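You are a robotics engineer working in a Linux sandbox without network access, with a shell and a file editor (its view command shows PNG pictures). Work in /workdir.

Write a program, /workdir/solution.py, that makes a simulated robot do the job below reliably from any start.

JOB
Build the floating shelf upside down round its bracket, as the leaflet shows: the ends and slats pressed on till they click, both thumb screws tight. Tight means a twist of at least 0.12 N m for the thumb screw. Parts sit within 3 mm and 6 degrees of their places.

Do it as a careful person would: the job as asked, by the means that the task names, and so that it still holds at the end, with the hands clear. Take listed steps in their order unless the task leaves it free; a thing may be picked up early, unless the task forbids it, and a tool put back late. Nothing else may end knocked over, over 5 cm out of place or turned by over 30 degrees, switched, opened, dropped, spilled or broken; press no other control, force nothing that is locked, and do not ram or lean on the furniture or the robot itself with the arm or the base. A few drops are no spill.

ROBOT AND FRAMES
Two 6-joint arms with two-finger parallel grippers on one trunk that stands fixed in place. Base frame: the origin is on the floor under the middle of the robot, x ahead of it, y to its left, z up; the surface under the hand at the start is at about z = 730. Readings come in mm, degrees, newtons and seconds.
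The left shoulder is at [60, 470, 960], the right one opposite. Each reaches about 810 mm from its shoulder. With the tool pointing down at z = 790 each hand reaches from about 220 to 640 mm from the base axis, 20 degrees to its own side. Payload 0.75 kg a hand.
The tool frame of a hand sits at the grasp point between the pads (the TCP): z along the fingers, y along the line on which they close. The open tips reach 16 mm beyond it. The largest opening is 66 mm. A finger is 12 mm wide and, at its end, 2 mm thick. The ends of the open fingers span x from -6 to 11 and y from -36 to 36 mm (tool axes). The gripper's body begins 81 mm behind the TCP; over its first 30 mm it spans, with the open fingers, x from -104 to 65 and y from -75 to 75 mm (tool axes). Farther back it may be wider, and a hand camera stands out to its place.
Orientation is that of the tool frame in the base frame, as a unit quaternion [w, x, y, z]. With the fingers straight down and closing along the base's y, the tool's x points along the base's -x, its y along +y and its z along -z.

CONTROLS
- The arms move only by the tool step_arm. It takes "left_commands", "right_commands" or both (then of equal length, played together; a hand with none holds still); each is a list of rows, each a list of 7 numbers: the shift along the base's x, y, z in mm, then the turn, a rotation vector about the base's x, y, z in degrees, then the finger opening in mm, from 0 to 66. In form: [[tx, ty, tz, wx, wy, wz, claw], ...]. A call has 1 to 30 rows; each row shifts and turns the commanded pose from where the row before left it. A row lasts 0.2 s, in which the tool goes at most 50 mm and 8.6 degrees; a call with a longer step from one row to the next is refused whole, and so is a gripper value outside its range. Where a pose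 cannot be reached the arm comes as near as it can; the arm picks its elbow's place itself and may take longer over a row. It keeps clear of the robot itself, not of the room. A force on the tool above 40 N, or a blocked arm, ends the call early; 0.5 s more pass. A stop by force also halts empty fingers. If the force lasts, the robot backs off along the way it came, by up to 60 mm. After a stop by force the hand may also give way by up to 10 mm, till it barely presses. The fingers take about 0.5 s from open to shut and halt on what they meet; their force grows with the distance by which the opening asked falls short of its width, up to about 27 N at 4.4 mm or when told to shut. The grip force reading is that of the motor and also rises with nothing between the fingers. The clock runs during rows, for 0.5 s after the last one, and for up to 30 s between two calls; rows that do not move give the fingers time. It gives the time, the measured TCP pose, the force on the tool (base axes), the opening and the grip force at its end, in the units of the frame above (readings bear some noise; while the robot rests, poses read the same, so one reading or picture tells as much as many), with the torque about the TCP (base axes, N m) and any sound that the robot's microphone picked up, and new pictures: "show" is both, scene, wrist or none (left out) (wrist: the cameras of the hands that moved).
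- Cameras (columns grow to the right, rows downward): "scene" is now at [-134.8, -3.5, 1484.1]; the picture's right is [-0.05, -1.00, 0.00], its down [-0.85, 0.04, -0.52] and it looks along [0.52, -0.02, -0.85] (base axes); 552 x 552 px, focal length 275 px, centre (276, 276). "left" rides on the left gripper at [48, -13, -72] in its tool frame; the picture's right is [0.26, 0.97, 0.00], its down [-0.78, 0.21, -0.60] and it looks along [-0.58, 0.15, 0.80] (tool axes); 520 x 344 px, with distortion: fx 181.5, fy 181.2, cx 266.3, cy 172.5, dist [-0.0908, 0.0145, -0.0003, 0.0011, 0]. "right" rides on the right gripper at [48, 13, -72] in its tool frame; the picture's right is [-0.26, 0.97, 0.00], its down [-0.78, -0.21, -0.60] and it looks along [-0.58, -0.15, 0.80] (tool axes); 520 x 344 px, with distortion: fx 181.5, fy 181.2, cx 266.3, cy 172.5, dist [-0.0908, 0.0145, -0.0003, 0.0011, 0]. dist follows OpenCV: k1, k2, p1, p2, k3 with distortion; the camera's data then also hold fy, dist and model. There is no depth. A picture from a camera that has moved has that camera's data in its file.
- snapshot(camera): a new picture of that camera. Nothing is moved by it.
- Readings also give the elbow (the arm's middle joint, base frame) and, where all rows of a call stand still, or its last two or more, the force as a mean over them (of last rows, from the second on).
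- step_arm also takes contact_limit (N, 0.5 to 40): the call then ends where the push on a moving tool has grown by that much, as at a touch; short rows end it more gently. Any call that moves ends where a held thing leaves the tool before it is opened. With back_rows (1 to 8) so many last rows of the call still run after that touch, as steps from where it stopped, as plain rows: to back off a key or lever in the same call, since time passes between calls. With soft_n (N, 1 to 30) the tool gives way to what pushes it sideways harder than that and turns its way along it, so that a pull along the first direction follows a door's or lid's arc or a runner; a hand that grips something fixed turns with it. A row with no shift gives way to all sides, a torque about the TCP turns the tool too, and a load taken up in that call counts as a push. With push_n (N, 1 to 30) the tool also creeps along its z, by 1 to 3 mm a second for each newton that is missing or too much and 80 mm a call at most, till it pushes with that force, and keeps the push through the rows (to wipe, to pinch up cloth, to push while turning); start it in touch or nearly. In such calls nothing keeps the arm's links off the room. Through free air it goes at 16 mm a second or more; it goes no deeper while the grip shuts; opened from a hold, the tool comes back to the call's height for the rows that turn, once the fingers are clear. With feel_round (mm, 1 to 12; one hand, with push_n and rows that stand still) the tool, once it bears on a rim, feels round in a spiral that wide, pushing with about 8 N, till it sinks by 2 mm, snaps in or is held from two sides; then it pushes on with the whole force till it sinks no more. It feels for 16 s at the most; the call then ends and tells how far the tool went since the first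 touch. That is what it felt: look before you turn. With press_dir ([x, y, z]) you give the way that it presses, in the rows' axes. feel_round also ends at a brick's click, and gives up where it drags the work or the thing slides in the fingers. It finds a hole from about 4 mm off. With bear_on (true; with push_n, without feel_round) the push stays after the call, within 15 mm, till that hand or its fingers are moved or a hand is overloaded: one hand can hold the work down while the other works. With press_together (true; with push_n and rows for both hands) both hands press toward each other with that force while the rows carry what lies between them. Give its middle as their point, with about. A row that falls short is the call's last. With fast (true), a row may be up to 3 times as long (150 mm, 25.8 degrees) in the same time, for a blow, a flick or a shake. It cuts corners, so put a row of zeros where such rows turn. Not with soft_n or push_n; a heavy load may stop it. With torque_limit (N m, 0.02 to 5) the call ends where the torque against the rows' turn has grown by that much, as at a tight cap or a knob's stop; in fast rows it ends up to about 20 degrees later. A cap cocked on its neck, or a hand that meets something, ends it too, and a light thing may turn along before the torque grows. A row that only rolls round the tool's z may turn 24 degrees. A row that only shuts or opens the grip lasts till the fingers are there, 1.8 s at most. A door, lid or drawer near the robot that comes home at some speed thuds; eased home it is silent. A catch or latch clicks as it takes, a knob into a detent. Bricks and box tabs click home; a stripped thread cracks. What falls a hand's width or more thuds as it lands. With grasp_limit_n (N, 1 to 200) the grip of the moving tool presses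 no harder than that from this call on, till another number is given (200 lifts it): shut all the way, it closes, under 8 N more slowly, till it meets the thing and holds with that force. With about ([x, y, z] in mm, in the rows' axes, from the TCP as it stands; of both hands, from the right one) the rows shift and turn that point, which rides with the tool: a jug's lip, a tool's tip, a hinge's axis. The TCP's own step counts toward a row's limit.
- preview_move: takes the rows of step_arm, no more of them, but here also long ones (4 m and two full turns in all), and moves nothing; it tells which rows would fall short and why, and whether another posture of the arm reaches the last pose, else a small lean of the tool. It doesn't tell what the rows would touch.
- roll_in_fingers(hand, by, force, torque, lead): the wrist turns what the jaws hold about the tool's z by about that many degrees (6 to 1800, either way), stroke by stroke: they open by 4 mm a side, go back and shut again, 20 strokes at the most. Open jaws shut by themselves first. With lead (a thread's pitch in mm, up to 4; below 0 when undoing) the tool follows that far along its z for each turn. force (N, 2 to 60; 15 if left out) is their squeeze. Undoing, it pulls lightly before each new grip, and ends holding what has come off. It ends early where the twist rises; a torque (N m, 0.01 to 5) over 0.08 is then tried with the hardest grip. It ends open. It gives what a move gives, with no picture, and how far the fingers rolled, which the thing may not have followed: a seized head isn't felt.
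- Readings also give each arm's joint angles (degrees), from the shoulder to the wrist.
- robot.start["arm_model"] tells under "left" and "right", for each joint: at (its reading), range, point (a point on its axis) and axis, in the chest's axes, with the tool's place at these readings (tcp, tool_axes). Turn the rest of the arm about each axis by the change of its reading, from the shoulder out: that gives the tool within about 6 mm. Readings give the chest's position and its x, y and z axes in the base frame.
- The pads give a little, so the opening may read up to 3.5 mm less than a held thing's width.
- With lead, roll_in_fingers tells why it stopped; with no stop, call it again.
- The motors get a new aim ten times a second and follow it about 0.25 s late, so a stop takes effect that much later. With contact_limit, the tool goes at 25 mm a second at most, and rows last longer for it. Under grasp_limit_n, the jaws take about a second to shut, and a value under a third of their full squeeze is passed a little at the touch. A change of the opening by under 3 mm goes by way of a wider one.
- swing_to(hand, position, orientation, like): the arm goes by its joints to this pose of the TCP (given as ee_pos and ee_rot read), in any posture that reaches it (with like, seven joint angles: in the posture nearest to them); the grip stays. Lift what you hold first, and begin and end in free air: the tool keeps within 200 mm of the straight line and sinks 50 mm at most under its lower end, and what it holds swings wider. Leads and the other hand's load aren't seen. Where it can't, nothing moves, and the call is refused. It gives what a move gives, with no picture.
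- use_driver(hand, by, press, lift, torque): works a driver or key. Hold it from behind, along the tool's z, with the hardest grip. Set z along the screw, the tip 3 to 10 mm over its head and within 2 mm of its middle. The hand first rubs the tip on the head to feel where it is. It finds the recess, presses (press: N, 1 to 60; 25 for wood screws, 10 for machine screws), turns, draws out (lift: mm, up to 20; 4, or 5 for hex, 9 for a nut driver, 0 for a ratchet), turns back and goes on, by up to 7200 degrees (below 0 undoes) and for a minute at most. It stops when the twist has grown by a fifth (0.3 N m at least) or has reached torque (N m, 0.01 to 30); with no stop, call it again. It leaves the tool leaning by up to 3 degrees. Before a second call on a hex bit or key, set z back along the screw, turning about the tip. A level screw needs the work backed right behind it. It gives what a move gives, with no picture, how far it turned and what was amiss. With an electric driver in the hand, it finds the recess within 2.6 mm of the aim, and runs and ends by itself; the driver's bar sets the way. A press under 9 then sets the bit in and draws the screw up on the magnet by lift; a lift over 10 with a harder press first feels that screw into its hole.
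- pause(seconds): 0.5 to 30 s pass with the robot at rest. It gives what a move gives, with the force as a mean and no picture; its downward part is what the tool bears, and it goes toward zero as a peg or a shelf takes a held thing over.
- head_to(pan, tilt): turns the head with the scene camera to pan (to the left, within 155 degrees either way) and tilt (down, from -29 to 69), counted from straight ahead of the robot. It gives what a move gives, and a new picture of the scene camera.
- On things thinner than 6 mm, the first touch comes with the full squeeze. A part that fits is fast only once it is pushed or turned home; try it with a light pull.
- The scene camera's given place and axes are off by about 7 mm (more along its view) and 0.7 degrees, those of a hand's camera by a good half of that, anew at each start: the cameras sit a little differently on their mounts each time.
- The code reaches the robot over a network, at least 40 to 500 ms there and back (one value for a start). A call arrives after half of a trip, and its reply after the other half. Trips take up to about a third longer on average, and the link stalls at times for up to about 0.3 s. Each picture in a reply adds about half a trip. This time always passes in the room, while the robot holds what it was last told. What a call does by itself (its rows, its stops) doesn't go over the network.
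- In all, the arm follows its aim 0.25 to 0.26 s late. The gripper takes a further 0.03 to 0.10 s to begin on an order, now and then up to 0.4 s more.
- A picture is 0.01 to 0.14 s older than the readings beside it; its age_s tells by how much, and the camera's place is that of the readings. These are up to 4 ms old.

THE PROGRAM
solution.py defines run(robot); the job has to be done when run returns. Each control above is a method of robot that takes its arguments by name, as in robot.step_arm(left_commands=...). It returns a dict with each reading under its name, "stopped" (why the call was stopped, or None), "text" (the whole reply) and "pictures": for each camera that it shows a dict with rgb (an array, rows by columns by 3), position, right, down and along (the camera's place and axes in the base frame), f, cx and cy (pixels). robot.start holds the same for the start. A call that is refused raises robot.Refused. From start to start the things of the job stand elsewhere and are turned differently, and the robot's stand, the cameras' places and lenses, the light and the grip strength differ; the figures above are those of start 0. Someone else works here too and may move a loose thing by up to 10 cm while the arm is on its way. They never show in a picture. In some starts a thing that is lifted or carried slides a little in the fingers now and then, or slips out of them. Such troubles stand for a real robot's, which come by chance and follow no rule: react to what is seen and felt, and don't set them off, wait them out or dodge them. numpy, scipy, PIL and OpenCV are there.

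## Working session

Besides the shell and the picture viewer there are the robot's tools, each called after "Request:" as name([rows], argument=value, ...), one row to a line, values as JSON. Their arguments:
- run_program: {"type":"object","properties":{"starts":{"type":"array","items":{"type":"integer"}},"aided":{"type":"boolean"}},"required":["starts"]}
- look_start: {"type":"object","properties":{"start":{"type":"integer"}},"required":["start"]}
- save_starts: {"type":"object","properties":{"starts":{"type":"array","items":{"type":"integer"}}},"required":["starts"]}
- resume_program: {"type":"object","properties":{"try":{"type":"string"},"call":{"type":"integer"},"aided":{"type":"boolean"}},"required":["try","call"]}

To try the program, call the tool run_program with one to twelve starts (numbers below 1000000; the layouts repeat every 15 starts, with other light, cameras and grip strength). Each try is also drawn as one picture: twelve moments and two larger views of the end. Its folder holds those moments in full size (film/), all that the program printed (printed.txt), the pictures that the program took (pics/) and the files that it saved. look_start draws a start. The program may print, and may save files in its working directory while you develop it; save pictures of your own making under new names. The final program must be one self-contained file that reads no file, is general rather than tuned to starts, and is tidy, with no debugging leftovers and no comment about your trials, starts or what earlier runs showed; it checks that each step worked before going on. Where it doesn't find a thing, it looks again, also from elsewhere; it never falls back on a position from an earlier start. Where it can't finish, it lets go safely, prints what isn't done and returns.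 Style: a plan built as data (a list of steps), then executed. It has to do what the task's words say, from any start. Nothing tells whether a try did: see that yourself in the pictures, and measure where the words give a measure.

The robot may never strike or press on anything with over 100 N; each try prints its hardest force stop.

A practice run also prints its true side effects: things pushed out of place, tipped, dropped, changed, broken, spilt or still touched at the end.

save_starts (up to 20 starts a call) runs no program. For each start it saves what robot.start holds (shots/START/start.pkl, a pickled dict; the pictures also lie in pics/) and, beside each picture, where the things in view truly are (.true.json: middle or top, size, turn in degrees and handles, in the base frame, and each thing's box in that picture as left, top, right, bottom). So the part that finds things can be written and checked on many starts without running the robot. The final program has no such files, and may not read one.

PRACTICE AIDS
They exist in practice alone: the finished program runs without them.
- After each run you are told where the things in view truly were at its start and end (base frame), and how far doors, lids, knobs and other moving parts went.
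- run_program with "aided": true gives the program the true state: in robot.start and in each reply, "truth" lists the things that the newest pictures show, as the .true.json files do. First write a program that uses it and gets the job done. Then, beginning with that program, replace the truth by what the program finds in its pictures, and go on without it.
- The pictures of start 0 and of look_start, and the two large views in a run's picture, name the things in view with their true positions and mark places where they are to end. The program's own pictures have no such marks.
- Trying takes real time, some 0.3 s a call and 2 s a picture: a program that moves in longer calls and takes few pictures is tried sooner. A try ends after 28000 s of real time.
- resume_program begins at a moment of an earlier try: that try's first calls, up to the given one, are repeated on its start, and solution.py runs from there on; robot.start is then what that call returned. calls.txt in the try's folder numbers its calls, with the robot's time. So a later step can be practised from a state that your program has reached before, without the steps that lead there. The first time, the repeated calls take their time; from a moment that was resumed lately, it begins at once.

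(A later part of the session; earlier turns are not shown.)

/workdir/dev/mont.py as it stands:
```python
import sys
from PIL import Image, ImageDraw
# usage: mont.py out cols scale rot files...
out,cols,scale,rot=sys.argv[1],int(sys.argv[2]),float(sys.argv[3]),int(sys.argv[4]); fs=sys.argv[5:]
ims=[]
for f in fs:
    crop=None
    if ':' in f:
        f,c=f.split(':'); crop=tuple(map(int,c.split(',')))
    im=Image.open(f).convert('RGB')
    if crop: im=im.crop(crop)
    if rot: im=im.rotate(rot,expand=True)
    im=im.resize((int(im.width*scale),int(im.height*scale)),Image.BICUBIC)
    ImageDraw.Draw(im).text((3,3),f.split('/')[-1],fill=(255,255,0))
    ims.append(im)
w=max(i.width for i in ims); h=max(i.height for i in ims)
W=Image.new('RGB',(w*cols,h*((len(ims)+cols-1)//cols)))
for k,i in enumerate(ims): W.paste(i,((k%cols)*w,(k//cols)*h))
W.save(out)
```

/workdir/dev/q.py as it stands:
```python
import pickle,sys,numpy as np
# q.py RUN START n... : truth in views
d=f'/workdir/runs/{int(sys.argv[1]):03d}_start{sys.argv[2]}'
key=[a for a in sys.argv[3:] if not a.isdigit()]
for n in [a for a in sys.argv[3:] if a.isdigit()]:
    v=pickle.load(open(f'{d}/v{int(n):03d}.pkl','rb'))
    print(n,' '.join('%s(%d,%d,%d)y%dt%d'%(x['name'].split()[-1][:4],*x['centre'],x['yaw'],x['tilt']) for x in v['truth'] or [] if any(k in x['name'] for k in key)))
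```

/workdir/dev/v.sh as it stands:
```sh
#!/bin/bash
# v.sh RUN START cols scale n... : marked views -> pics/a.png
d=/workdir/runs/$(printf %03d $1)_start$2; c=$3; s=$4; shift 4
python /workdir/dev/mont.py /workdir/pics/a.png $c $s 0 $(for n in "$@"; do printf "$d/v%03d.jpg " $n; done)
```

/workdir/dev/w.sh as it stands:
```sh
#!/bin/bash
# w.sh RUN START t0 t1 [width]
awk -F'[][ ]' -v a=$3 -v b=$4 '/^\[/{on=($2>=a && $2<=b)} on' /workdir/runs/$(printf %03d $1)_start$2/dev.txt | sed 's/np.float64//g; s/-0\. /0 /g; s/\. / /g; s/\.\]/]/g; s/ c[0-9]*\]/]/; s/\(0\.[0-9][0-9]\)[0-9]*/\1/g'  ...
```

```bash
cd /workdir; dev/w.sh 49 307 900 1450 230 | head -130
```

```text
[903]  look 156 r 0.1s [0.3 0.5 -0.1 -0.1 0 0.1] P0.74/65 B0.61/200 plain slat:0.84/111[0 0.6 0 0 0 0.5] E[-16.4 -0.3 0] t0.0/0
[907]  look 157 r 0.1s [-0.1 0.2 0.4 -0.1 0 0.1] P0.79/48 B0.56/162 plain slat:0.78/158[0.2 0.3 0 0 0 -0.1] E[-16.1 0 0] t0.0/0
[909]  look 158 r 0.1s [0 0.1 0.2 0 0 0] P0.00/0 B0.57/141 plain slat:0.77/171[0.1 0 0 0 0 -0] E[-16.1 0 0] t0.0/0
[914] at plain slat [-0.18 -0.49 0.82 -0.07 -0.14 -0.08]
[916] width 54.40
[918]  look 159 r 0.1s [0.1 0.3 0.4 0 -0.1 -0] P0.82/41 B0.58/85 plain slat:0.91/174[0.1 0.1 -0.1 0.1 -0.4 0.1] E[-16.7 0.6 -0.2] t0.3/0
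[923]  >> step_arm stopped in row 17 (right hand): the held thing left the tool; the commanded pose is now the measured one
[923] TROUBLE set the plain slat on its dowels the right arm was stopped: stopped in row 17 (right hand): the held thing left the tool; the commanded pose is now the measured one 
[932] STEP make sure of the panel's place
[937]  look 160 r 0.1s [-0.1 0.2 -0.2 -0.1 0 0] P0.67/242 B0.63/322 
[941]  look 161 r 0.1s [0 0.6 -0.7 0 0.2 -0] P0.57/203 B0.76/206 
[946]  look 162 r 0.1s [0.2 0 -0.1 -0.1 0 0.1] P0.54/180 B0.62/285 
[946] confirm [0.22 0.2 0.24 0.3 0.28 0.45 0.45 0.26 0.21 0.25 0.18 0.15 0.16]
[946] STEP find the parts
[957]  look 163 r 0.1s [-0.1 0 0 0 0 0.1] P0.64/219 B0.62/264 
[962]  look 164 r 0.1s [0 0 0.3 0.1 0.1 -0.1] P0.52/247 B0.69/231 
[967]  look 165 r 0.1s [0.2 0.1 0.3 0 0 0] P0.68/256 B0.58/309 
[974]  look 166 r 0.1s [-0.1 -0.2 0.2 0 0 0.1] P0.56/210 B0.67/199 
[976]  look 167 r 0.1s [0.1 0 0 0 0 -0] P0.73/79 B0.59/322 
[979]  look 168 r 0.1s [0 -0.3 -0.1 -0.1 0 0] P0.67/271 B0.66/164 
[981]  look 169 r 0.1s [0.2 -0.1 0.2 -0.1 0.1 0] P0.77/135 B0.58/356 
[984]  look 170 r 0.1s [-0.2 0.2 0 -0.1 0 0.1] P0.50/49 B0.64/300 
[986]  look 171 r 0.1s [-0.2 0 0 -0.1 0 0] P0.59/128 B0.60/278 
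[989]  look 172 r 0.1s [0.2 -0.2 0.6 -0.1 0 -0] P0.50/112 B0.57/296 
[997]  look 173 l 0.1s [-0.6 0.3 -0.3 -0.2 -0.2 -0] P0.96/45 B0.55/262 
[999]  look 174 l 0.1s [-0.5 0.9 -0.2 -0.3 0 0] P0.62/173 B0.78/100 
[1002]  look 175 l 0.1s [-0.3 0.4 -0.6 -0.2 0 0.2] P0.47/300 B0.65/146 
[1005]  look 176 l 0.1s [0 0.5 -0.3 -0.1 0 0.1] P0.77/115 B0.57/375 
[1008]  look 177 l 0.1s [-0.5 -0.2 -0.2 -0.1 -0.1 0.1] P0.65/224 B0.37/114 
[1011]  look 178 l 0.1s [-0.6 0.6 -0.4 -0.1 -0.1 -0.1] P0.00/0 B0.66/95 
[1011] block [-3.41 1.09 0 0 0 0.19] ((0.61), 575)
[1011] TROUBLE find the parts not found: plain slat 
[1028] STEP find the parts
[1032]  look 179 r 0.1s [0.1 0.3 0.4 -0.1 0 0.2] P0.52/163 B0.57/330 
[1037]  look 180 r 0.1s [0.2 0 -0.1 -0.1 0.1 0.1] P0.71/233 B0.68/324 
[1041]  look 181 r 0.1s [0 0.3 -0.3 -0.1 0.2 0.1] P0.54/202 B0.65/243 
[1048]  look 182 r 0.1s [-0.2 -0.4 0 -0.1 -0.1 0.1] P0.69/265 B0.64/172 
[1051]  look 183 r 0.1s [0.6 0 0 0 0.1 0.1] P0.49/49 B0.59/290 
[1057]  look 184 r 0.0s [0 0.2 -0.5 -0.1 0 0.2] P0.84/86 B0.64/195 
[1059]  look 185 r 0.1s [0.4 0 -0.1 0.1 0.1 -0] P0.72/249 B0.65/311 
[1062]  look 186 r 0.1s [0 0.1 0.2 0 0 0.1] P0.66/94 B0.69/370 
[1065]  look 187 r 0.1s [-0.2 0 0.1 0 0 0.1] P0.00/0 B0.72/354 
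[1067]  look 188 r 0.1s [0.1 0 0.5 0 0.1 0.1] P0.79/72 B0.73/184 
[1072]  look 189 l 0.1s [-0.4 0.3 0 -0.2 -0.1 0.1] P0.97/43 B0.59/285 
[1075]  look 190 l 0.1s [-0.5 0.7 -0.7 -0.1 -0.1 0] P0.60/170 B0.65/106 
[1077]  look 191 l 0.1s [-0.6 0.1 -0.7 -0.1 0 0.1] P0.56/304 B0.62/145 
[1080]  look 192 l 0.1s [0.1 0.5 0.1 -0.2 0.1 0.2] P0.67/117 B0.57/378 
[1083]  look 193 l 0.1s [-0.7 -0.5 -0.2 -0.1 -0.1 0.1] P0.54/240 B0.47/122 
[1085]  look 194 l 0.0s [-0.8 0.4 -0.3 0 -0.2 -0.1] P0.00/0 B0.62/98 
[1085] block [-3.34 0.95 0 0 0 0.2] ((0.61), 397)
[1096]  look 195 l 0.1s [-0.3 0.6 0.1 -0.2 0.1 0] P0.57/155 B0.47/209 
[1101]  look 196 l 0.1s [-1 -1.2 0.3 0 -0.1 0.1] P0.58/120 B0.64/209 
[1109]  look 197 l 0.1s [0.6 -0.6 -1.3 0.1 0.1 0.1] P0.29/210 B0.52/191 
[1118]  look 198 l 0.1s [-0.4 0.7 -0.2 -0.2 0.1 0] P0.64/114 B0.40/163 
[1123]  look 199 l 0.1s [-0.1 -0.8 0.3 0 0 0] P0.89/54 B0.62/86 
[1131]  look 200 l 0.1s [0.1 0 -0.2 -0.2 0 0] P0.49/212 B0.41/119 
[1143]  look 201 r 0.0s [0.2 0.3 -0.3 0 0 -0] P0.00/0 B0.63/140 
[1150]  look 202 r 0.1s [-0.4 0.1 0.2 -0.1 0 -0] P0.61/161 B0.62/291 
[1154]  look 203 r 0.1s [-0.3 0.2 -0.2 0 0 0.1] P0.65/160 B0.59/205 
[1166]  look 204 r 0.1s [-0.2 0.3 -0.5 0 -0.1 0.1] P0.83/74 B0.59/286 
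[1173]  look 205 r 0.1s [0.1 -0.2 0.3 -0.1 0.1 0.1] P0.66/36 B0.69/400 
[1177]  look 206 r 0.0s [0 0 0.5 -0.1 0 -0.1] P0.00/0 B0.61/260 
[1190]  look 207 r 0.1s [0 0.3 -0.3 0 0 0] P0.76/95 B0.57/246 
[1197]  look 208 r 0.1s [0 -0.1 0.2 -0.1 0 0.1] P0.79/22 B0.72/363 
[1201]  look 209 r 0.1s [0.2 0 0.1 0 0 0.1] P0.00/0 B0.62/258 
[1201] TROUBLE find the parts not found: plain slat 
[1217] STEP find the parts
[1221]  look 210 r 0.1s [-0.1 0.4 0.3 0 0 0] P0.59/212 B0.72/243 
[1225]  look 211 r 0.1s [0.2 0.3 0.1 0 0.1 0.1] P0.57/243 B0.67/229 
[1230]  look 212 r 0.1s [0.2 0 0.4 0 -0.1 -0] P0.67/259 B0.58/291 
[1237]  look 213 r 0.1s [-0.2 0.2 0.4 -0.1 0 -0.1] P0.61/259 B0.70/172 
[1239]  look 214 r 0.1s [0.1 -0.3 0.2 0.1 0 -0.1] P0.82/62 B0.62/286 
[1242]  look 215 r 0.1s [0.3 -0.3 -0.1 0 0 -0] P0.67/249 B0.58/193 
[1244]  look 216 r 0.1s [-0.2 0 -0.1 -0.1 0 0.1] P0.68/136 B0.58/311 
[1247]  look 217 r 0.1s [0 0.1 -0.2 0 0 0.1] P0.48/50 B0.67/341 
[1250]  look 218 r 0.1s [0 -0.3 0 0 0.1 -0.1] P0.74/180 B0.56/265 
[1253]  look 219 r 0.1s [-0.1 -0.2 0.2 0 0 -0] P0.43/118 B0.55/303 
[1262]  look 220 l 0.1s [-0.6 0.3 -0.2 -0.1 -0.1 -0.1] P0.87/57 B0.53/280 
[1264]  look 221 l 0.1s [-0.4 0.4 -0.4 -0.2 -0.1 0] P0.54/184 B0.70/70 
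[1267]  look 222 l 0.1s [-0.1 -0.1 -0.4 -0.2 0 0.1] P0.51/291 B0.71/121 
[1270]  look 223 l 0.1s [-0.1 0.4 -0.2 -0.1 0 0.2] P0.66/104 B0.58/342 
[1272]  look 224 l 0.1s [-0.1 -0.2 0.4 0 0 -0] P0.78/209 B0.80/118 
[1275]  look 225 l 0.0s [-0.8 0.4 -0.1 0 -0.2 -0.2] P0.00/0 B0.62/93 
[1275] block [-3.42 1.31 0 0 0 0.31] ((0.62), 546)
[1275] TROUBLE find the parts not found: plain slat 
[1292] STEP find the parts
[1297]  look 226 r 0.1s [0.8 0.6 -0.3 -0.1 0.2 0.1] P0.44/147 B0.62/302 
[1302]  look 227 r 0.1s [-0.2 0.4 -0.1 0 -0.1 0.1] P0.65/225 B0.68/394 
[1307]  look 228 r 0.1s [-0.3 0.3 -0.6 -0.1 0.2 -0] P0.62/204 B0.65/241 
[1316]  look 229 r 0.1s [0 0 0.3 0 0 -0.1] P0.57/251 B0.67/185 
[1318]  look 230 r 0.1s [0 -0.1 -0.1 -0.1 0 0.1] P0.51/101 B0.57/306 
[1321]  look 231 r 0.1s [0 -0.2 -0.2 -0.1 -0.1 0] P0.61/254 B0.64/158 
[1323]  look 232 r 0.1s [0.1 0.2 -0.2 0 0 0.1] P0.48/42 B0.60/283 
[1326]  look 233 r 0.1s [-0.3 0 -0.2 0 -0.1 0] P0.71/127 B0.61/313 
[1328]  look 234 r 0.1s [0.1 -0.2 0.4 0 0 -0] P0.53/97 B0.58/301 
[1335]  look 235 r 0.1s [-0.1 0.4 -0.4 -0.1 0 0.2] P0.78/133 B0.63/194 
[1341]  look 236 l 0.1s [-0.5 0.8 -0.4 -0.2 -0.1 -0] P0.59/163 B0.68/99 
[1344]  look 237 l 0.1s [-0.6 0.2 0.1 0 0 0] P0.77/69 B0.59/283 
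[1346]  look 238 l 0.1s [-0.1 0.1 -0.7 -0.1 0 0.2] P0.58/301 B0.58/182 
[1349]  look 239 l 0.1s [-0.3 0.5 -0.2 -0.1 0 0.1] P0.70/125 B0.57/404 
[1352]  look 240 l 0.1s [-0.7 0.2 0 -0.2 -0.1 0.2] P0.74/167 B0.38/135 
[1354]  look 241 l 0.1s [-0.5 0.4 -0.1 0 -0.1 -0.1] P0.00/0 B0.67/95 
[1354] block [-3.31 0.85 0 0 0 0.16] ((0.60), 491)
[1354] TROUBLE find the parts not found: plain slat 
[1372] STEP find the parts
[1376]  look 242 r 0.1s [0 0.3 0.3 0 0.1 0] P0.69/211 B0.60/327 
[1380]  look 243 r 0.1s [-0.2 0.5 -1.2 0 0.3 0.1] P0.58/228 B0.75/218 
[1385]  look 244 r 0.1s [0.4 0.1 0.1 -0.1 0.1 0.1] P0.62/221 B0.66/286 
[1385] found plain slat 0.44 [261.78 -231.1 771.66] 178.82
[1385] STEP line the bracket up
[1397]  look 245 r 0.1s [0.2 0.4 0.2 -0.1 0 0] P0.74/243 B0.67/291  ABS:plai1
[1401]  look 246 r 0.1s [0.2 0.5 0.5 0.1 0.1 0.1] P0.65/286 B0.63/260  ABS:plai1
[1406]  look 247 r 0.1s [-0.4 -0.1 0 0 0 0.1] P0.72/271 B0.66/225  ABS:plai1
[1406] located bracket [0.17 0.29 -1.29 0.09 1.04 0.3] ((0.59), 595) b(487,-67,764)y-92t0
[1406] STEP set the plain slat on its dowels
[1406] LEG plain slat 16.31 left Passing [4 0 18 0 180 0] [324.22 15.41 739] 88.75
[1422]  look 248 r 0.1s [0.2 0 0.4 0.1 0.1 0] P0.37/182 B0.64/306 plain slat:0.30/112[0 3.8 -0.7 0 -0.1 2.2] E[-213.2 -157.1 -16.7] t178.8/10 ABS:plai1
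[1422]  look 249 r 0.1s [0 0.1 0 0 0 0] P0.38/182 B0.64/304 plain slat:0.47/114[0 0 0.1 0.1 0 0] E[-217.2 -156.9 -16.8] t178.7/10 ABS:plai1
[1432]  look 250 r 0.1s [0 0.2 -0.3 0 -0.1 -0] P0.89/29 B0.70/123 plain slat:0.38/119[0 -0.1 0 0 0 -0.8] E[-217.1 -156.9 -16.8] t178.7/10 ABS:plai1
[1434]  look 251 r 0.1s [0.1 0.2 0.3 0.1 0 0] P0.94/44 B0.71/137 plain slat:0.58/128[0.1 0.2 0 0 0.2 -0.1] E[-217.4 -157 -16.8] t178.7/10
[1439] at plain slat [-0.36 0.38 -0.45 0.01 -0.03 -0.25]
[1440] width 0.10
[1446] TROUBLE set the plain slat on its dowels the fingers missed the plain slat 
```

```bash
cd /workdir; python dev/q.py 49 307 159 160 163 179 226 slat panel; dev/v.sh 49 307 3 1 160 161 162 163 164 165
```

```text
159 slat(474,-439,812)y0t0 slat(475,-348,754)y0t0
160 slat(471,-74,789)y-92t10 slat(475,-348,754)y0t0 pane(496,-68,763)y-92t0
163 slat(471,-74,789)y-92t10 slat(475,-348,754)y0t0 pane(496,-68,763)y-92t0
179 slat(471,-74,789)y-92t10 slat(475,-348,754)y0t0 pane(496,-68,763)y-92t0
226 slat(471,-74,789)y-92t10 slat(475,-348,754)y0t0 pane(496,-68,763)y-92t0
```

View /workdir/pics/a.png

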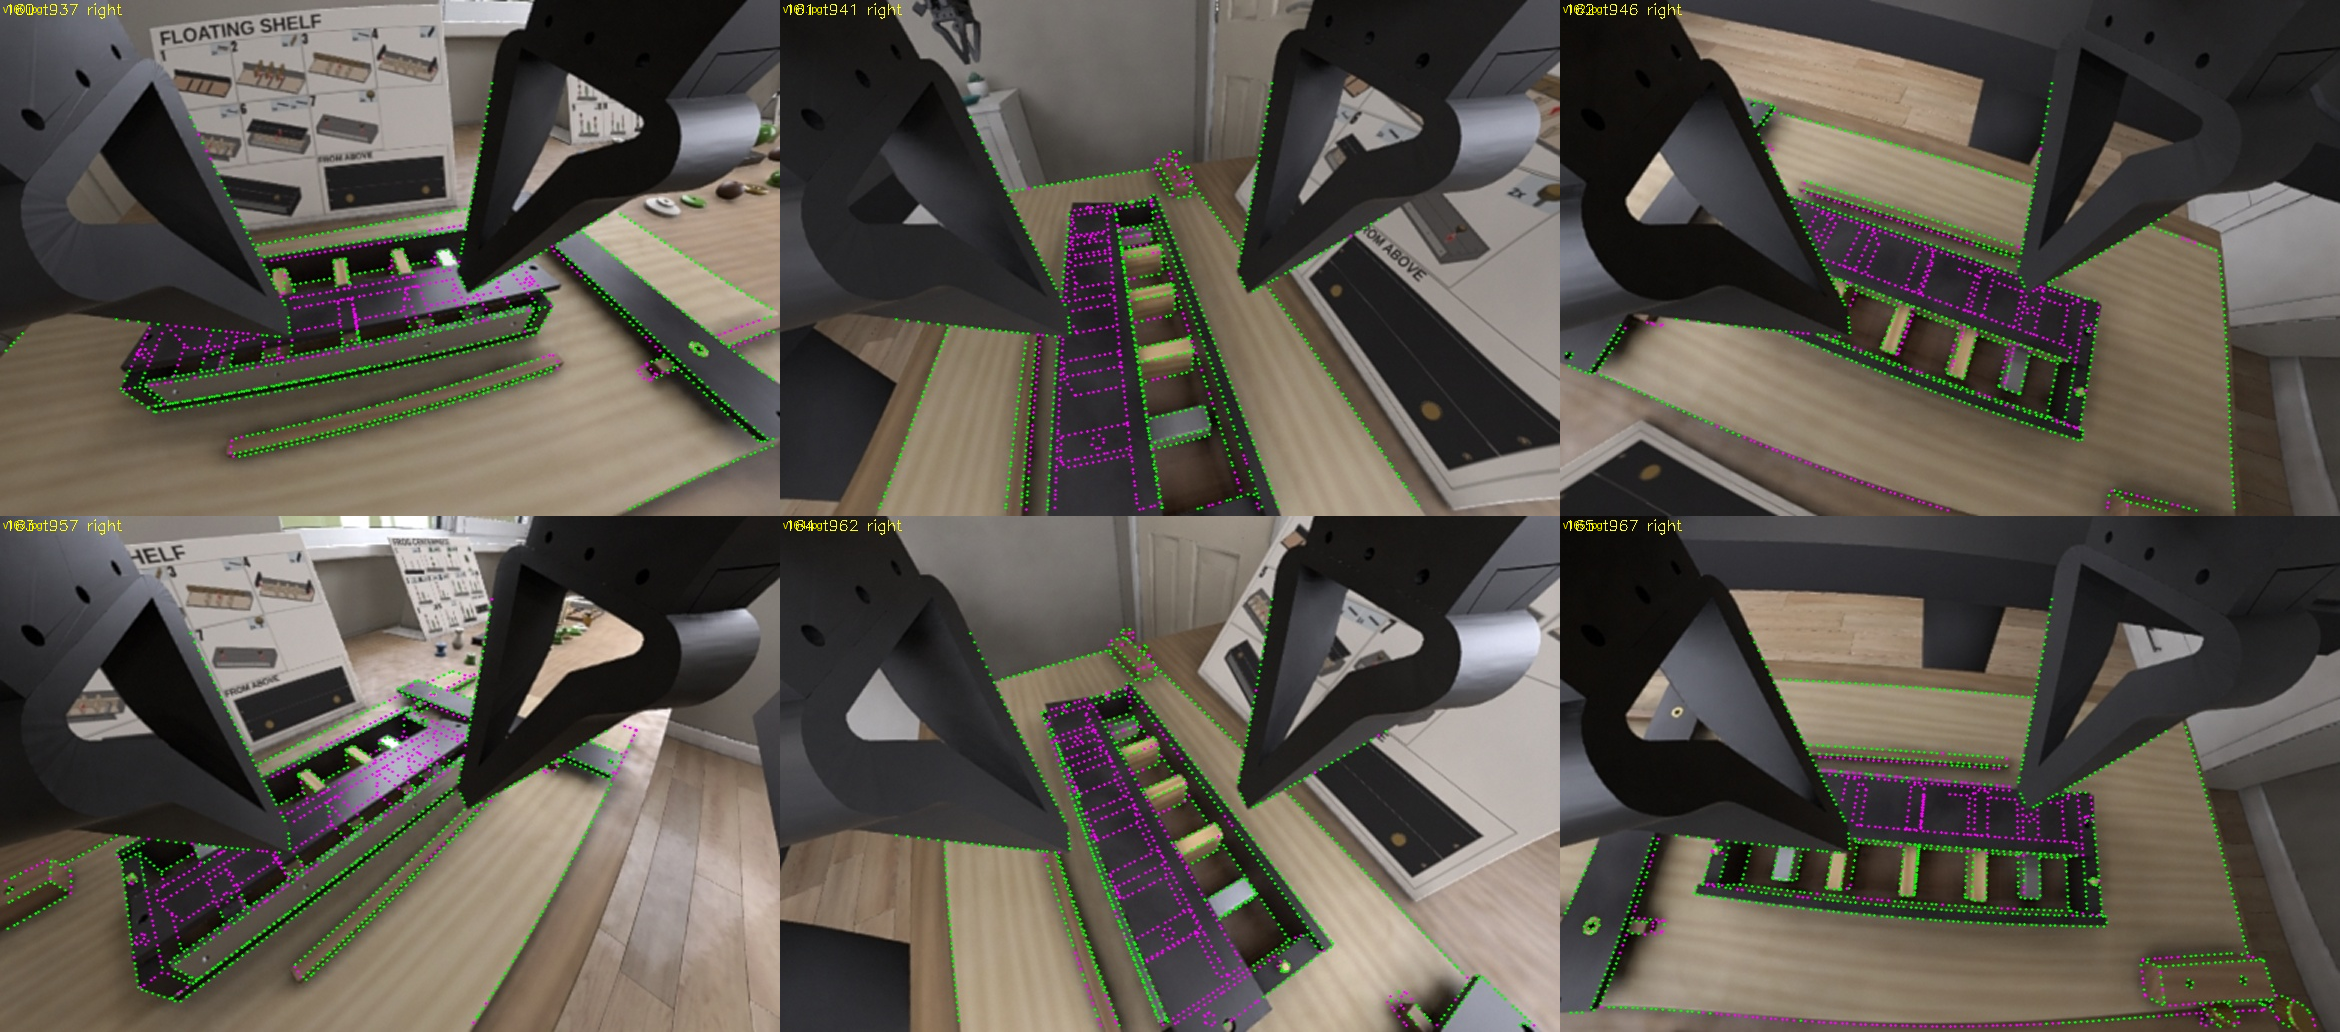

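```bash
cd /workdir; cat src/d_vision.py; cat dev/sc7.py; sed -n 1,60p dev/dry.py
```

```text
# ---------------------------------------------------------------- fitting edge models to pictures

MARK_SPACING = 4.0
EDGE_WORTH = 24.0


class Body:
    """A shape at the end of a chain of links."""

    def __init__(self, shape, chain, grow=-0.1):
        self.shape, self.chain, self.grow = shape, tuple(chain), grow

    @property
    def pose(self):
        return end_of(self.chain)


class View:
    """A picture, the chain of links that places its camera, and the bodies that it may show."""

    def __init__(self, picture, chain, bodies, fingers=()):
        self.rgb, self.chain, self.fingers = picture["rgb"], tuple(chain), list(fingers)
        self.bodies = [*bodies, *fingers]
        self.focal = np.array([picture["f"], picture.get("fy", picture["f"])])
        self.centre = np.array([picture["cx"], picture["cy"]]) - 0.5
        self.dist = np.array(picture.get("dist", np.zeros(5)), float)
        self.size = np.array(self.rgb.shape[1::-1])
        self._slopes = None

    @property
    def pose(self):
        return end_of(self.chain)

    @property
    def slopes(self):
        """Colour gradients along x and y, and the brightness against which they count."""
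        if self._slopes is None:
            image = cv2.GaussianBlur(self.rgb.astype(np.float32), (0, 0), 0.6)
            scale = 1 / (cv2.GaussianBlur(image.mean(2), (0, 0), 3) + 40)
            self._slopes = (cv2.Scharr(image, -1, 1, 0) / 32, cv2.Scharr(image, -1, 0, 1) / 32, scale)
        return self._slopes

    def project(self, local):
        """The pixels of points given in the camera's frame."""
        depth = np.maximum(local[..., 2], 1.0)
        x, y = local[..., 0] / depth, local[..., 1] / depth
        k1, k2, p1, p2, k3 = self.dist
        r2 = np.minimum(x * x + y * y, 6)
        gain = 1 + r2 * (k1 + r2 * (k2 + r2 * k3))
        return np.stack([x * gain + 2 * p1 * x * y + p2 * (r2 + 2 * x * x),
                         y * gain + p1 * (r2 + 2 * y * y) + 2 * p2 * x * y], -1) * self.focal + self.centre

    def pixels(self, points):
        return self.project(carry(inverse(self.pose), points))

    def rays(self, pixels):
        """The directions, in the base frame, in which these pixels look."""
        matrix = np.array([[self.focal[0], 0, self.centre[0]], [0, self.focal[1], self.centre[1]], [0, 0, 1]])
        flat = cv2.undistortPoints(np.array(pixels, float).reshape(-1, 1, 2), matrix, self.dist)[:, 0]
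        return unit(np.c_[flat, np.ones(len(flat))]) @ self.pose[:3, :3].T

    def sees(self, points, own=None, border=3):
        """Whether each point is in the picture with no body in front of it."""
        camera = self.pose
        local = carry(inverse(camera), points)
        pixels = self.project(local)
        seen = (local[:, 2] > 12) & (pixels > border).all(1) & (pixels < self.size - 1 - border).all(1)
        for body in self.bodies:
            if seen.any():
                back = inverse(body.pose)
                grow = -0.1 if body is own else body.grow
                seen[seen] = ~body.shape.hides(carry(back, camera[:3, 3]), carry(back, points[seen]), grow)
        return seen

    def profiles(self, pixels, normals, reach):
        """How strongly an edge runs across each normal, at each pixel's distance along it."""
        along_x, along_y, scale = self.slopes
        offsets = np.arange(-reach, reach + 1, dtype=np.float32)
        line = (pixels[:, None] + normals[:, None] * offsets[:, None]).astype(np.float32)
        tangent = (normals[:, None, ::-1] * (-1, 1)).astype(np.float32)
        grids = [line + tangent * side for side in (-1.5, 0, 1.5)]
        gx = sum(cv2.remap(along_x, grid, None, cv2.INTER_LINEAR) for grid in grids) / 3
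        gy = sum(cv2.remap(along_y, grid, None, cv2.INTER_LINEAR) for grid in grids) / 3
        nx, ny = normals[:, None, :1], normals[:, None, 1:]
        across, along = norm(gx * nx + gy * ny), norm(gy * nx - gx * ny)
        return np.maximum(across - 0.7 * along, 0), cv2.remap(scale, line, None, cv2.INTER_LINEAR)


class Marks:
    """The points on a body's edges that a view should show, and the edges found near them."""

    def __init__(self, view, body, reach, spacing=MARK_SPACING):
        self.view, self.body = view, body
        place, camera = body.pose, view.pose
        points, steps, owners = body.shape.marks(carry(inverse(place), camera[:3, 3]))
        relative = inverse(camera) @ place
        ends = [view.project(carry(relative, points + steps * side)) for side in (-0.5, 0.5)]
        run = ends[1] - ends[0]
        keep = np.diff(np.floor(np.cumsum(np.minimum(norm(run), spacing)) / spacing + 1e-6), prepend=0) > 0
        keep[keep] = view.sees(carry(place, points[keep]), body)
        self.points, self.count, self.reach = points[keep], int(keep.sum()), reach
        if not self.count:
            return
        # The marks of one edge err together, so a long edge counts for little more than a short one.
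        self.weights = 1 / (1 + np.bincount(owners[keep])[owners[keep]] * spacing / EDGE_WORTH)
        self.pixels = view.project(carry(relative, self.points))
        self.normals = unit(run[keep][:, ::-1] * (-1, 1))
        power, scale = view.profiles(self.pixels, self.normals, reach + 1)
        before, middle, after = power[:, :-2], power[:, 1:-1], power[:, 2:]
        peak = (middle > before) & (middle >= after)
        self.offsets = np.arange(-reach, reach + 1) + peak * (after - before) / (
            2 * np.maximum(2 * middle - before - after, 1e-6))
        contrast = (middle * scale[:, 1:-1]) ** 2
        self.strength = peak * contrast / (contrast + 0.045 ** 2)

    def linearise(self, columns):
        """Each mark's shift along its normal so far, and its rate for each free link."""
        camera = self.view.pose
        world = carry(self.body.pose, self.points)
        local = carry(inverse(camera), world)
        here = self.view.project(local)
        slope = np.stack([((self.view.project(local + 0.01 * axis) - here) * self.normals).sum(1)
                          for axis in (X, Y, Z)], 1) * 100 @ camera[:3, :3].T
        rates = np.zeros((self.count, 6 * len(columns)))
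        for chain, sign in ((self.body.chain, 1), (self.view.chain, -1)):
            frame = np.eye(4)
            for link in chain:
                frame = frame @ link.value
                if link in columns:
                    pull = slope @ frame[:3, :3]
                    lever = np.radians(np.cross(carry(inverse(frame), world), pull))
                    rates[:, 6 * columns[link]:6 * columns[link] + 6] += sign * np.c_[pull, lever]
        return ((here - self.pixels) * self.normals).sum(1), rates

    def match(self, position, blur):
        """The miss to the likeliest edge for each mark, and the trust in it."""
        misses = self.offsets - position[:, None]
        weights = self.strength * np.exp(-0.5 * (misses / blur) ** 2)
        rows, best = np.arange(self.count), weights.argmax(1)
        return misses[rows, best], weights[rows, best] / (weights.sum(1) + 0.3)


def gather(views, bodies, reach, spacing=MARK_SPACING):
    found = [Marks(view, body, reach, spacing) for view in views for body in view.bodies
             if bodies is None or body in bodies]
    return [marks for marks in found if marks.count]


def agreement(views, *bodies):
    """The share of some bodies' visible edge marks that lie on edges, and their number."""
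    found = gather(views, bodies, 2)
    hits = sum((marks.strength * np.exp(-0.5 * (marks.offsets / 1.2) ** 4)).max(1) @ marks.weights for marks in found)
    return hits / (sum(marks.weights.sum() for marks in found) + 1e-9), sum(marks.count for marks in found)


def as_matrix(spread):
    """A spread is six standard deviations, or a matrix whose columns are the likely steps."""
    spread = np.array(spread, float)
    return spread if spread.ndim == 2 else np.diag(spread)[:, spread > 0]


def seen_from(frame, spread):
    """A spread that is given in the axes of a frame, in those of the frame's parent."""
    axes = frame[:3, :3]
    lever = np.radians(np.cross(frame[:3, 3], axes.T).T)
    return np.block([[axes, lever], [np.zeros((3, 3)), axes]]) @ as_matrix(spread)


class Fit:
    """Moves the links of spreads (link: its spread) to where the bodies' edges fit the views."""

    def __init__(self, views, bodies, spreads):
        self.views, self.bodies = views, bodies
        self.columns = {link: k for k, link in enumerate(spreads)}
        self.priors = {link: link.value for link in spreads}
        self.scale = block_diag(*map(as_matrix, spreads.values()))
        self.guess = np.zeros(self.scale.shape[1])
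        self.covariance = np.eye(len(self.guess))

    def adopt(self, guess):
        self.guess = guess
        for link, step in zip(self.columns, (self.scale @ guess).reshape(-1, 6)):
            link.value = self.priors[link] @ twist(step)

    def doubt(self, link):
        """The covariance that is left for a link."""
        scale = self.scale[6 * self.columns[link]:][:6]
        return scale @ self.covariance @ scale.T

    def seek(self, links=None, bodies=None, rounds=7, tries=1200):
        """A random search that narrows down from round to round, for some links by some bodies."""
        bodies = bodies or self.bodies
        found = gather(self.views, bodies, 1, 6)
        if not found:
            return self
        chosen = np.repeat([link in (links or self.columns) for link in self.columns], 6)
        chosen = np.eye(len(self.guess))[:, self.scale[chosen].any(0)]
        rates = np.concatenate([marks.linearise(self.columns)[1] for marks in found]) @ self.scale @ chosen
        reach = int(np.clip(3 * np.percentile(norm(rates), 80), 4, 45))
        peaks = np.zeros((len(rates), 4 * reach + 5), np.float32)
        row = 0
        for marks in gather(self.views, bodies, reach, 6):
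            cells = np.round(2 * (marks.offsets + reach + 1)).astype(int)
            np.add.at(peaks, (row + np.arange(marks.count)[:, None], cells), marks.strength)
            row += marks.count
        keep = np.unique(np.linspace(0, len(rates) - 1, 500).astype(int))
        rates, peaks = rates[keep].astype(np.float32), peaks[keep]
        weights = np.concatenate([marks.weights for marks in found]).astype(np.float32)
        total, weights = weights.sum(), weights[keep] / weights[keep].sum()
        starts, free = np.arange(len(peaks)) * peaks.shape[1], chosen.shape[1]
        random = np.random.default_rng(0)
        guesses = np.r_[np.zeros((1, free)), random.normal(size=(3 * tries, free)) * 1.2]
        for blur in np.geomspace(max(reach / 9, 1.2), 0.9, rounds):
            kernel = cv2.getGaussianKernel(2 * int(6 * blur) + 1, 2 * blur).astype(np.float32)
            field = cv2.filter2D(peaks, -1, kernel.T / kernel.max(), borderType=cv2.BORDER_CONSTANT)
            field = field / (1 + 0.5 * field)
            field -= 0.6 * cv2.blur(field, (int(16 * blur) | 1, 1))
            cells = (2 * (guesses.astype(np.float32) @ rates.T + reach + 1) + 0.5).astype(int)
            scores = field.ravel()[cells.clip(0, peaks.shape[1] - 1) + starts] @ weights
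            unlikely = ((guesses + self.guess @ chosen) ** 2).sum(1) / (3 * total)
            elite = guesses[np.argsort(unlikely - scores)[:tries // 20]]
            spread = np.linalg.inv(rates.T * weights @ rates / (0.6 * blur) ** 2 + 4 * np.eye(free))
            steps = random.normal(size=(tries, free)) @ np.linalg.cholesky(spread).T
            guesses = np.r_[elite, elite[(random.random(tries) ** 2 * len(elite)).astype(int)] + steps]
        self.adopt(self.guess + chosen @ elite[0])
        return self

    def refine(self, blurs=(1.3, 0.8)):
        """Least squares on the edges nearest the marks."""
        for blur in blurs:
            found = gather(self.views, self.bodies, int(2.5 * blur + 1.5))
            for _ in range(3):
                normal, pull = np.eye(len(self.guess)), -self.guess
                for marks in found:
                    position, rates = marks.linearise(self.columns)
                    rates = rates @ self.scale
                    miss, trust = marks.match(position, blur)
                    trust = 2 * trust * marks.weights / max(blur, 0.8) ** 2
                    normal += rates.T @ (rates * trust[:, None])
                    pull += rates.T @ (miss * trust)
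                self.adopt(self.guess + np.linalg.solve(normal, pull))
        self.covariance = np.linalg.inv(normal)
        return self
exec(open('/workdir/dev/st.py').read())
import re
def test(run,s,t):
    L=open(f'runs/{run:03d}_start{s}/dev.txt').read().split('\n'); i=[k for k,l in enumerate(L) if l.startswith(f'[{t} ') and '] screw [' in l][0]
    knob=np.array(re.search(r'screw \[(.*?)\]',L[i])[1].split(),float); ns=[int(re.search(r'look (\d+)',l)[1]) for l in L[i-3:i]]
    b=state(run,s,ns[-1]); vs=views_of(run,s,ns,b); k=knobs(b,chart_of(b,vs,around(np.array(knob),30)))[0]
    for _ in range(2):
        f=sorted(screw_guesses(b,vs,k),key=lambda g:-g[0])
        print(run,s,k.round(),[(round(float(a),2),int(tilt(p.pose)),int(np.degrees(np.arctan2(p.pose[1,2],p.pose[0,2])))) for a,p in f]); k=carry(f[0][1].pose,KNOB)
for a in [(40,18,137),(40,20,139),(40,22,146),(41,35,144),(41,37,198),(42,37,118),(41,40,156),(41,41,195),(41,35,125)]: test(*a)
exec(open('/workdir/dev/lib.py').read())
import json
def tru(*a): return ''
def true_part_pose(x):
    n=x['name']; c=np.array(x['centre'],float); nm,sh=[(a,b) for a,b,_ in KIT if a in n][0]
    R=turn(Z,x['yaw']+(90 if sh in (RIB,END,PANEL,BRACKET) else 0))
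    if x['tilt']:
        if sh is SCREW: R=turn(Z,TILTWAY(c))@turn(Y,x['tilt'])
        elif sh is BRACKET: R=R@turn(Y,x['tilt'])
        elif sh is RIB: R=turn(Z,-90)@turn(X,90)
        else: R=R@turn(X,90)
    return nm,shift(*c)@R@shift(*-(sh.low+sh.high)/2)
def fake(s,noise=0):
    f=glob.glob(f'shots/{s}/**/*scene*.true.json',recursive=True)
    th=json.load(open(f[0])); th=th if isinstance(th,list) else th.get('things',th)
    st=pickle.load(open(f'shots/{s}/start.pkl','rb'))
    class R: start=st
    b=Bench(R); bd=[x for x in th if 'board' in x['name']][0]; b.board.put(shift(*bd['centre'][:2],739)@turn(Z,bd['yaw']+90))
    b.block.put(b.board.pose@BLOCK_PLACE)
    global TILTWAY
    TILTWAY=lambda c: 180 if c[0]-bd["centre"][0]>170 else 270
    for x in th:
        if any(a in x['name'] for a,*_ in KIT):
            nm,P=true_part_pose(x); b.missing(nm)[0].put(P)
    b.surveys=1; return b
LEGS=[]
def set_out(bench,leg):
    part=leg.start.part; x=''
    if isinstance(leg.start,Passing):
        _,given,place=leg.start.ways[bench.arms.index(leg.arm),GRASPS[part.shape].index(leg.grasp)]
        x='PASS'; say(leg.arm.other.joints_for(place@given.pose),leg.arm.joints_for(place@leg.grasp.pose),hands_apart(given.pose,given.width,leg.grasp.pose,leg.grasp.width+16))
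    LEGS.append('%s%s:%s%.0f'%(x,part.name[0],leg.arm.hand[0].upper(),leg.cost)); leg.arm.held=part
def put_down(bench,arm,place):
    LEGS[-1]+='>(%d,%d)'%tuple(carry(inverse(bench.board.pose),place[:3,3])[:2]); arm.held.put(place); arm.held=None
real_confirm=confirm_panel
def confirm_panel(bench,arm=None): bench.knocked=False
def drag(bench,t):
    leg=best_leg(Stop(bench,bench.panel,bench.panel.pose),Stop(bench,bench.panel,t,lift=80)); LEGS.append('DRAG%d:%.0f'%(round(gap(bench.board.pose,t)[1]),leg.cost)); bench.panel.put(t)
if __name__=='__main__':
  for s in [int(a) for a in sys.argv[1:] if a[0]!='-']:
    b=fake(s); t=time.process_time(); LEGS.clear()
    try:
        while (step:=next_step(b)):
            if step.act is fit:
                arm,seat=fetch(b,step.name,step.seat,step.lift); p=arm.held; arm.held=None; p.put(b.panel.pose@seat@shift(z=-20*(p.shape is SCREW)),b.panel); p.seat=step.seat; p.fast=True
                if p is b.bracket: LEGS.append('REGRIP%.0f'%best_leg(Stop(b,b.bracket,b.bracket.pose),Stop(b,b.bracket,b.bracket.pose)).cost)
            elif step.act is line_up: LEGS.append('REGRIP%.0f'%best_leg(Stop(b,b.bracket,b.bracket.pose),Stop(b,b.bracket,b.bracket.pose)).cost)
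            else: step.act(b,step)
    except Trouble as e: LEGS.append('TROUBLE '+str(e))
    print(s,'%.0fs'%(time.process_time()-t),*LEGS,flush=True)
```

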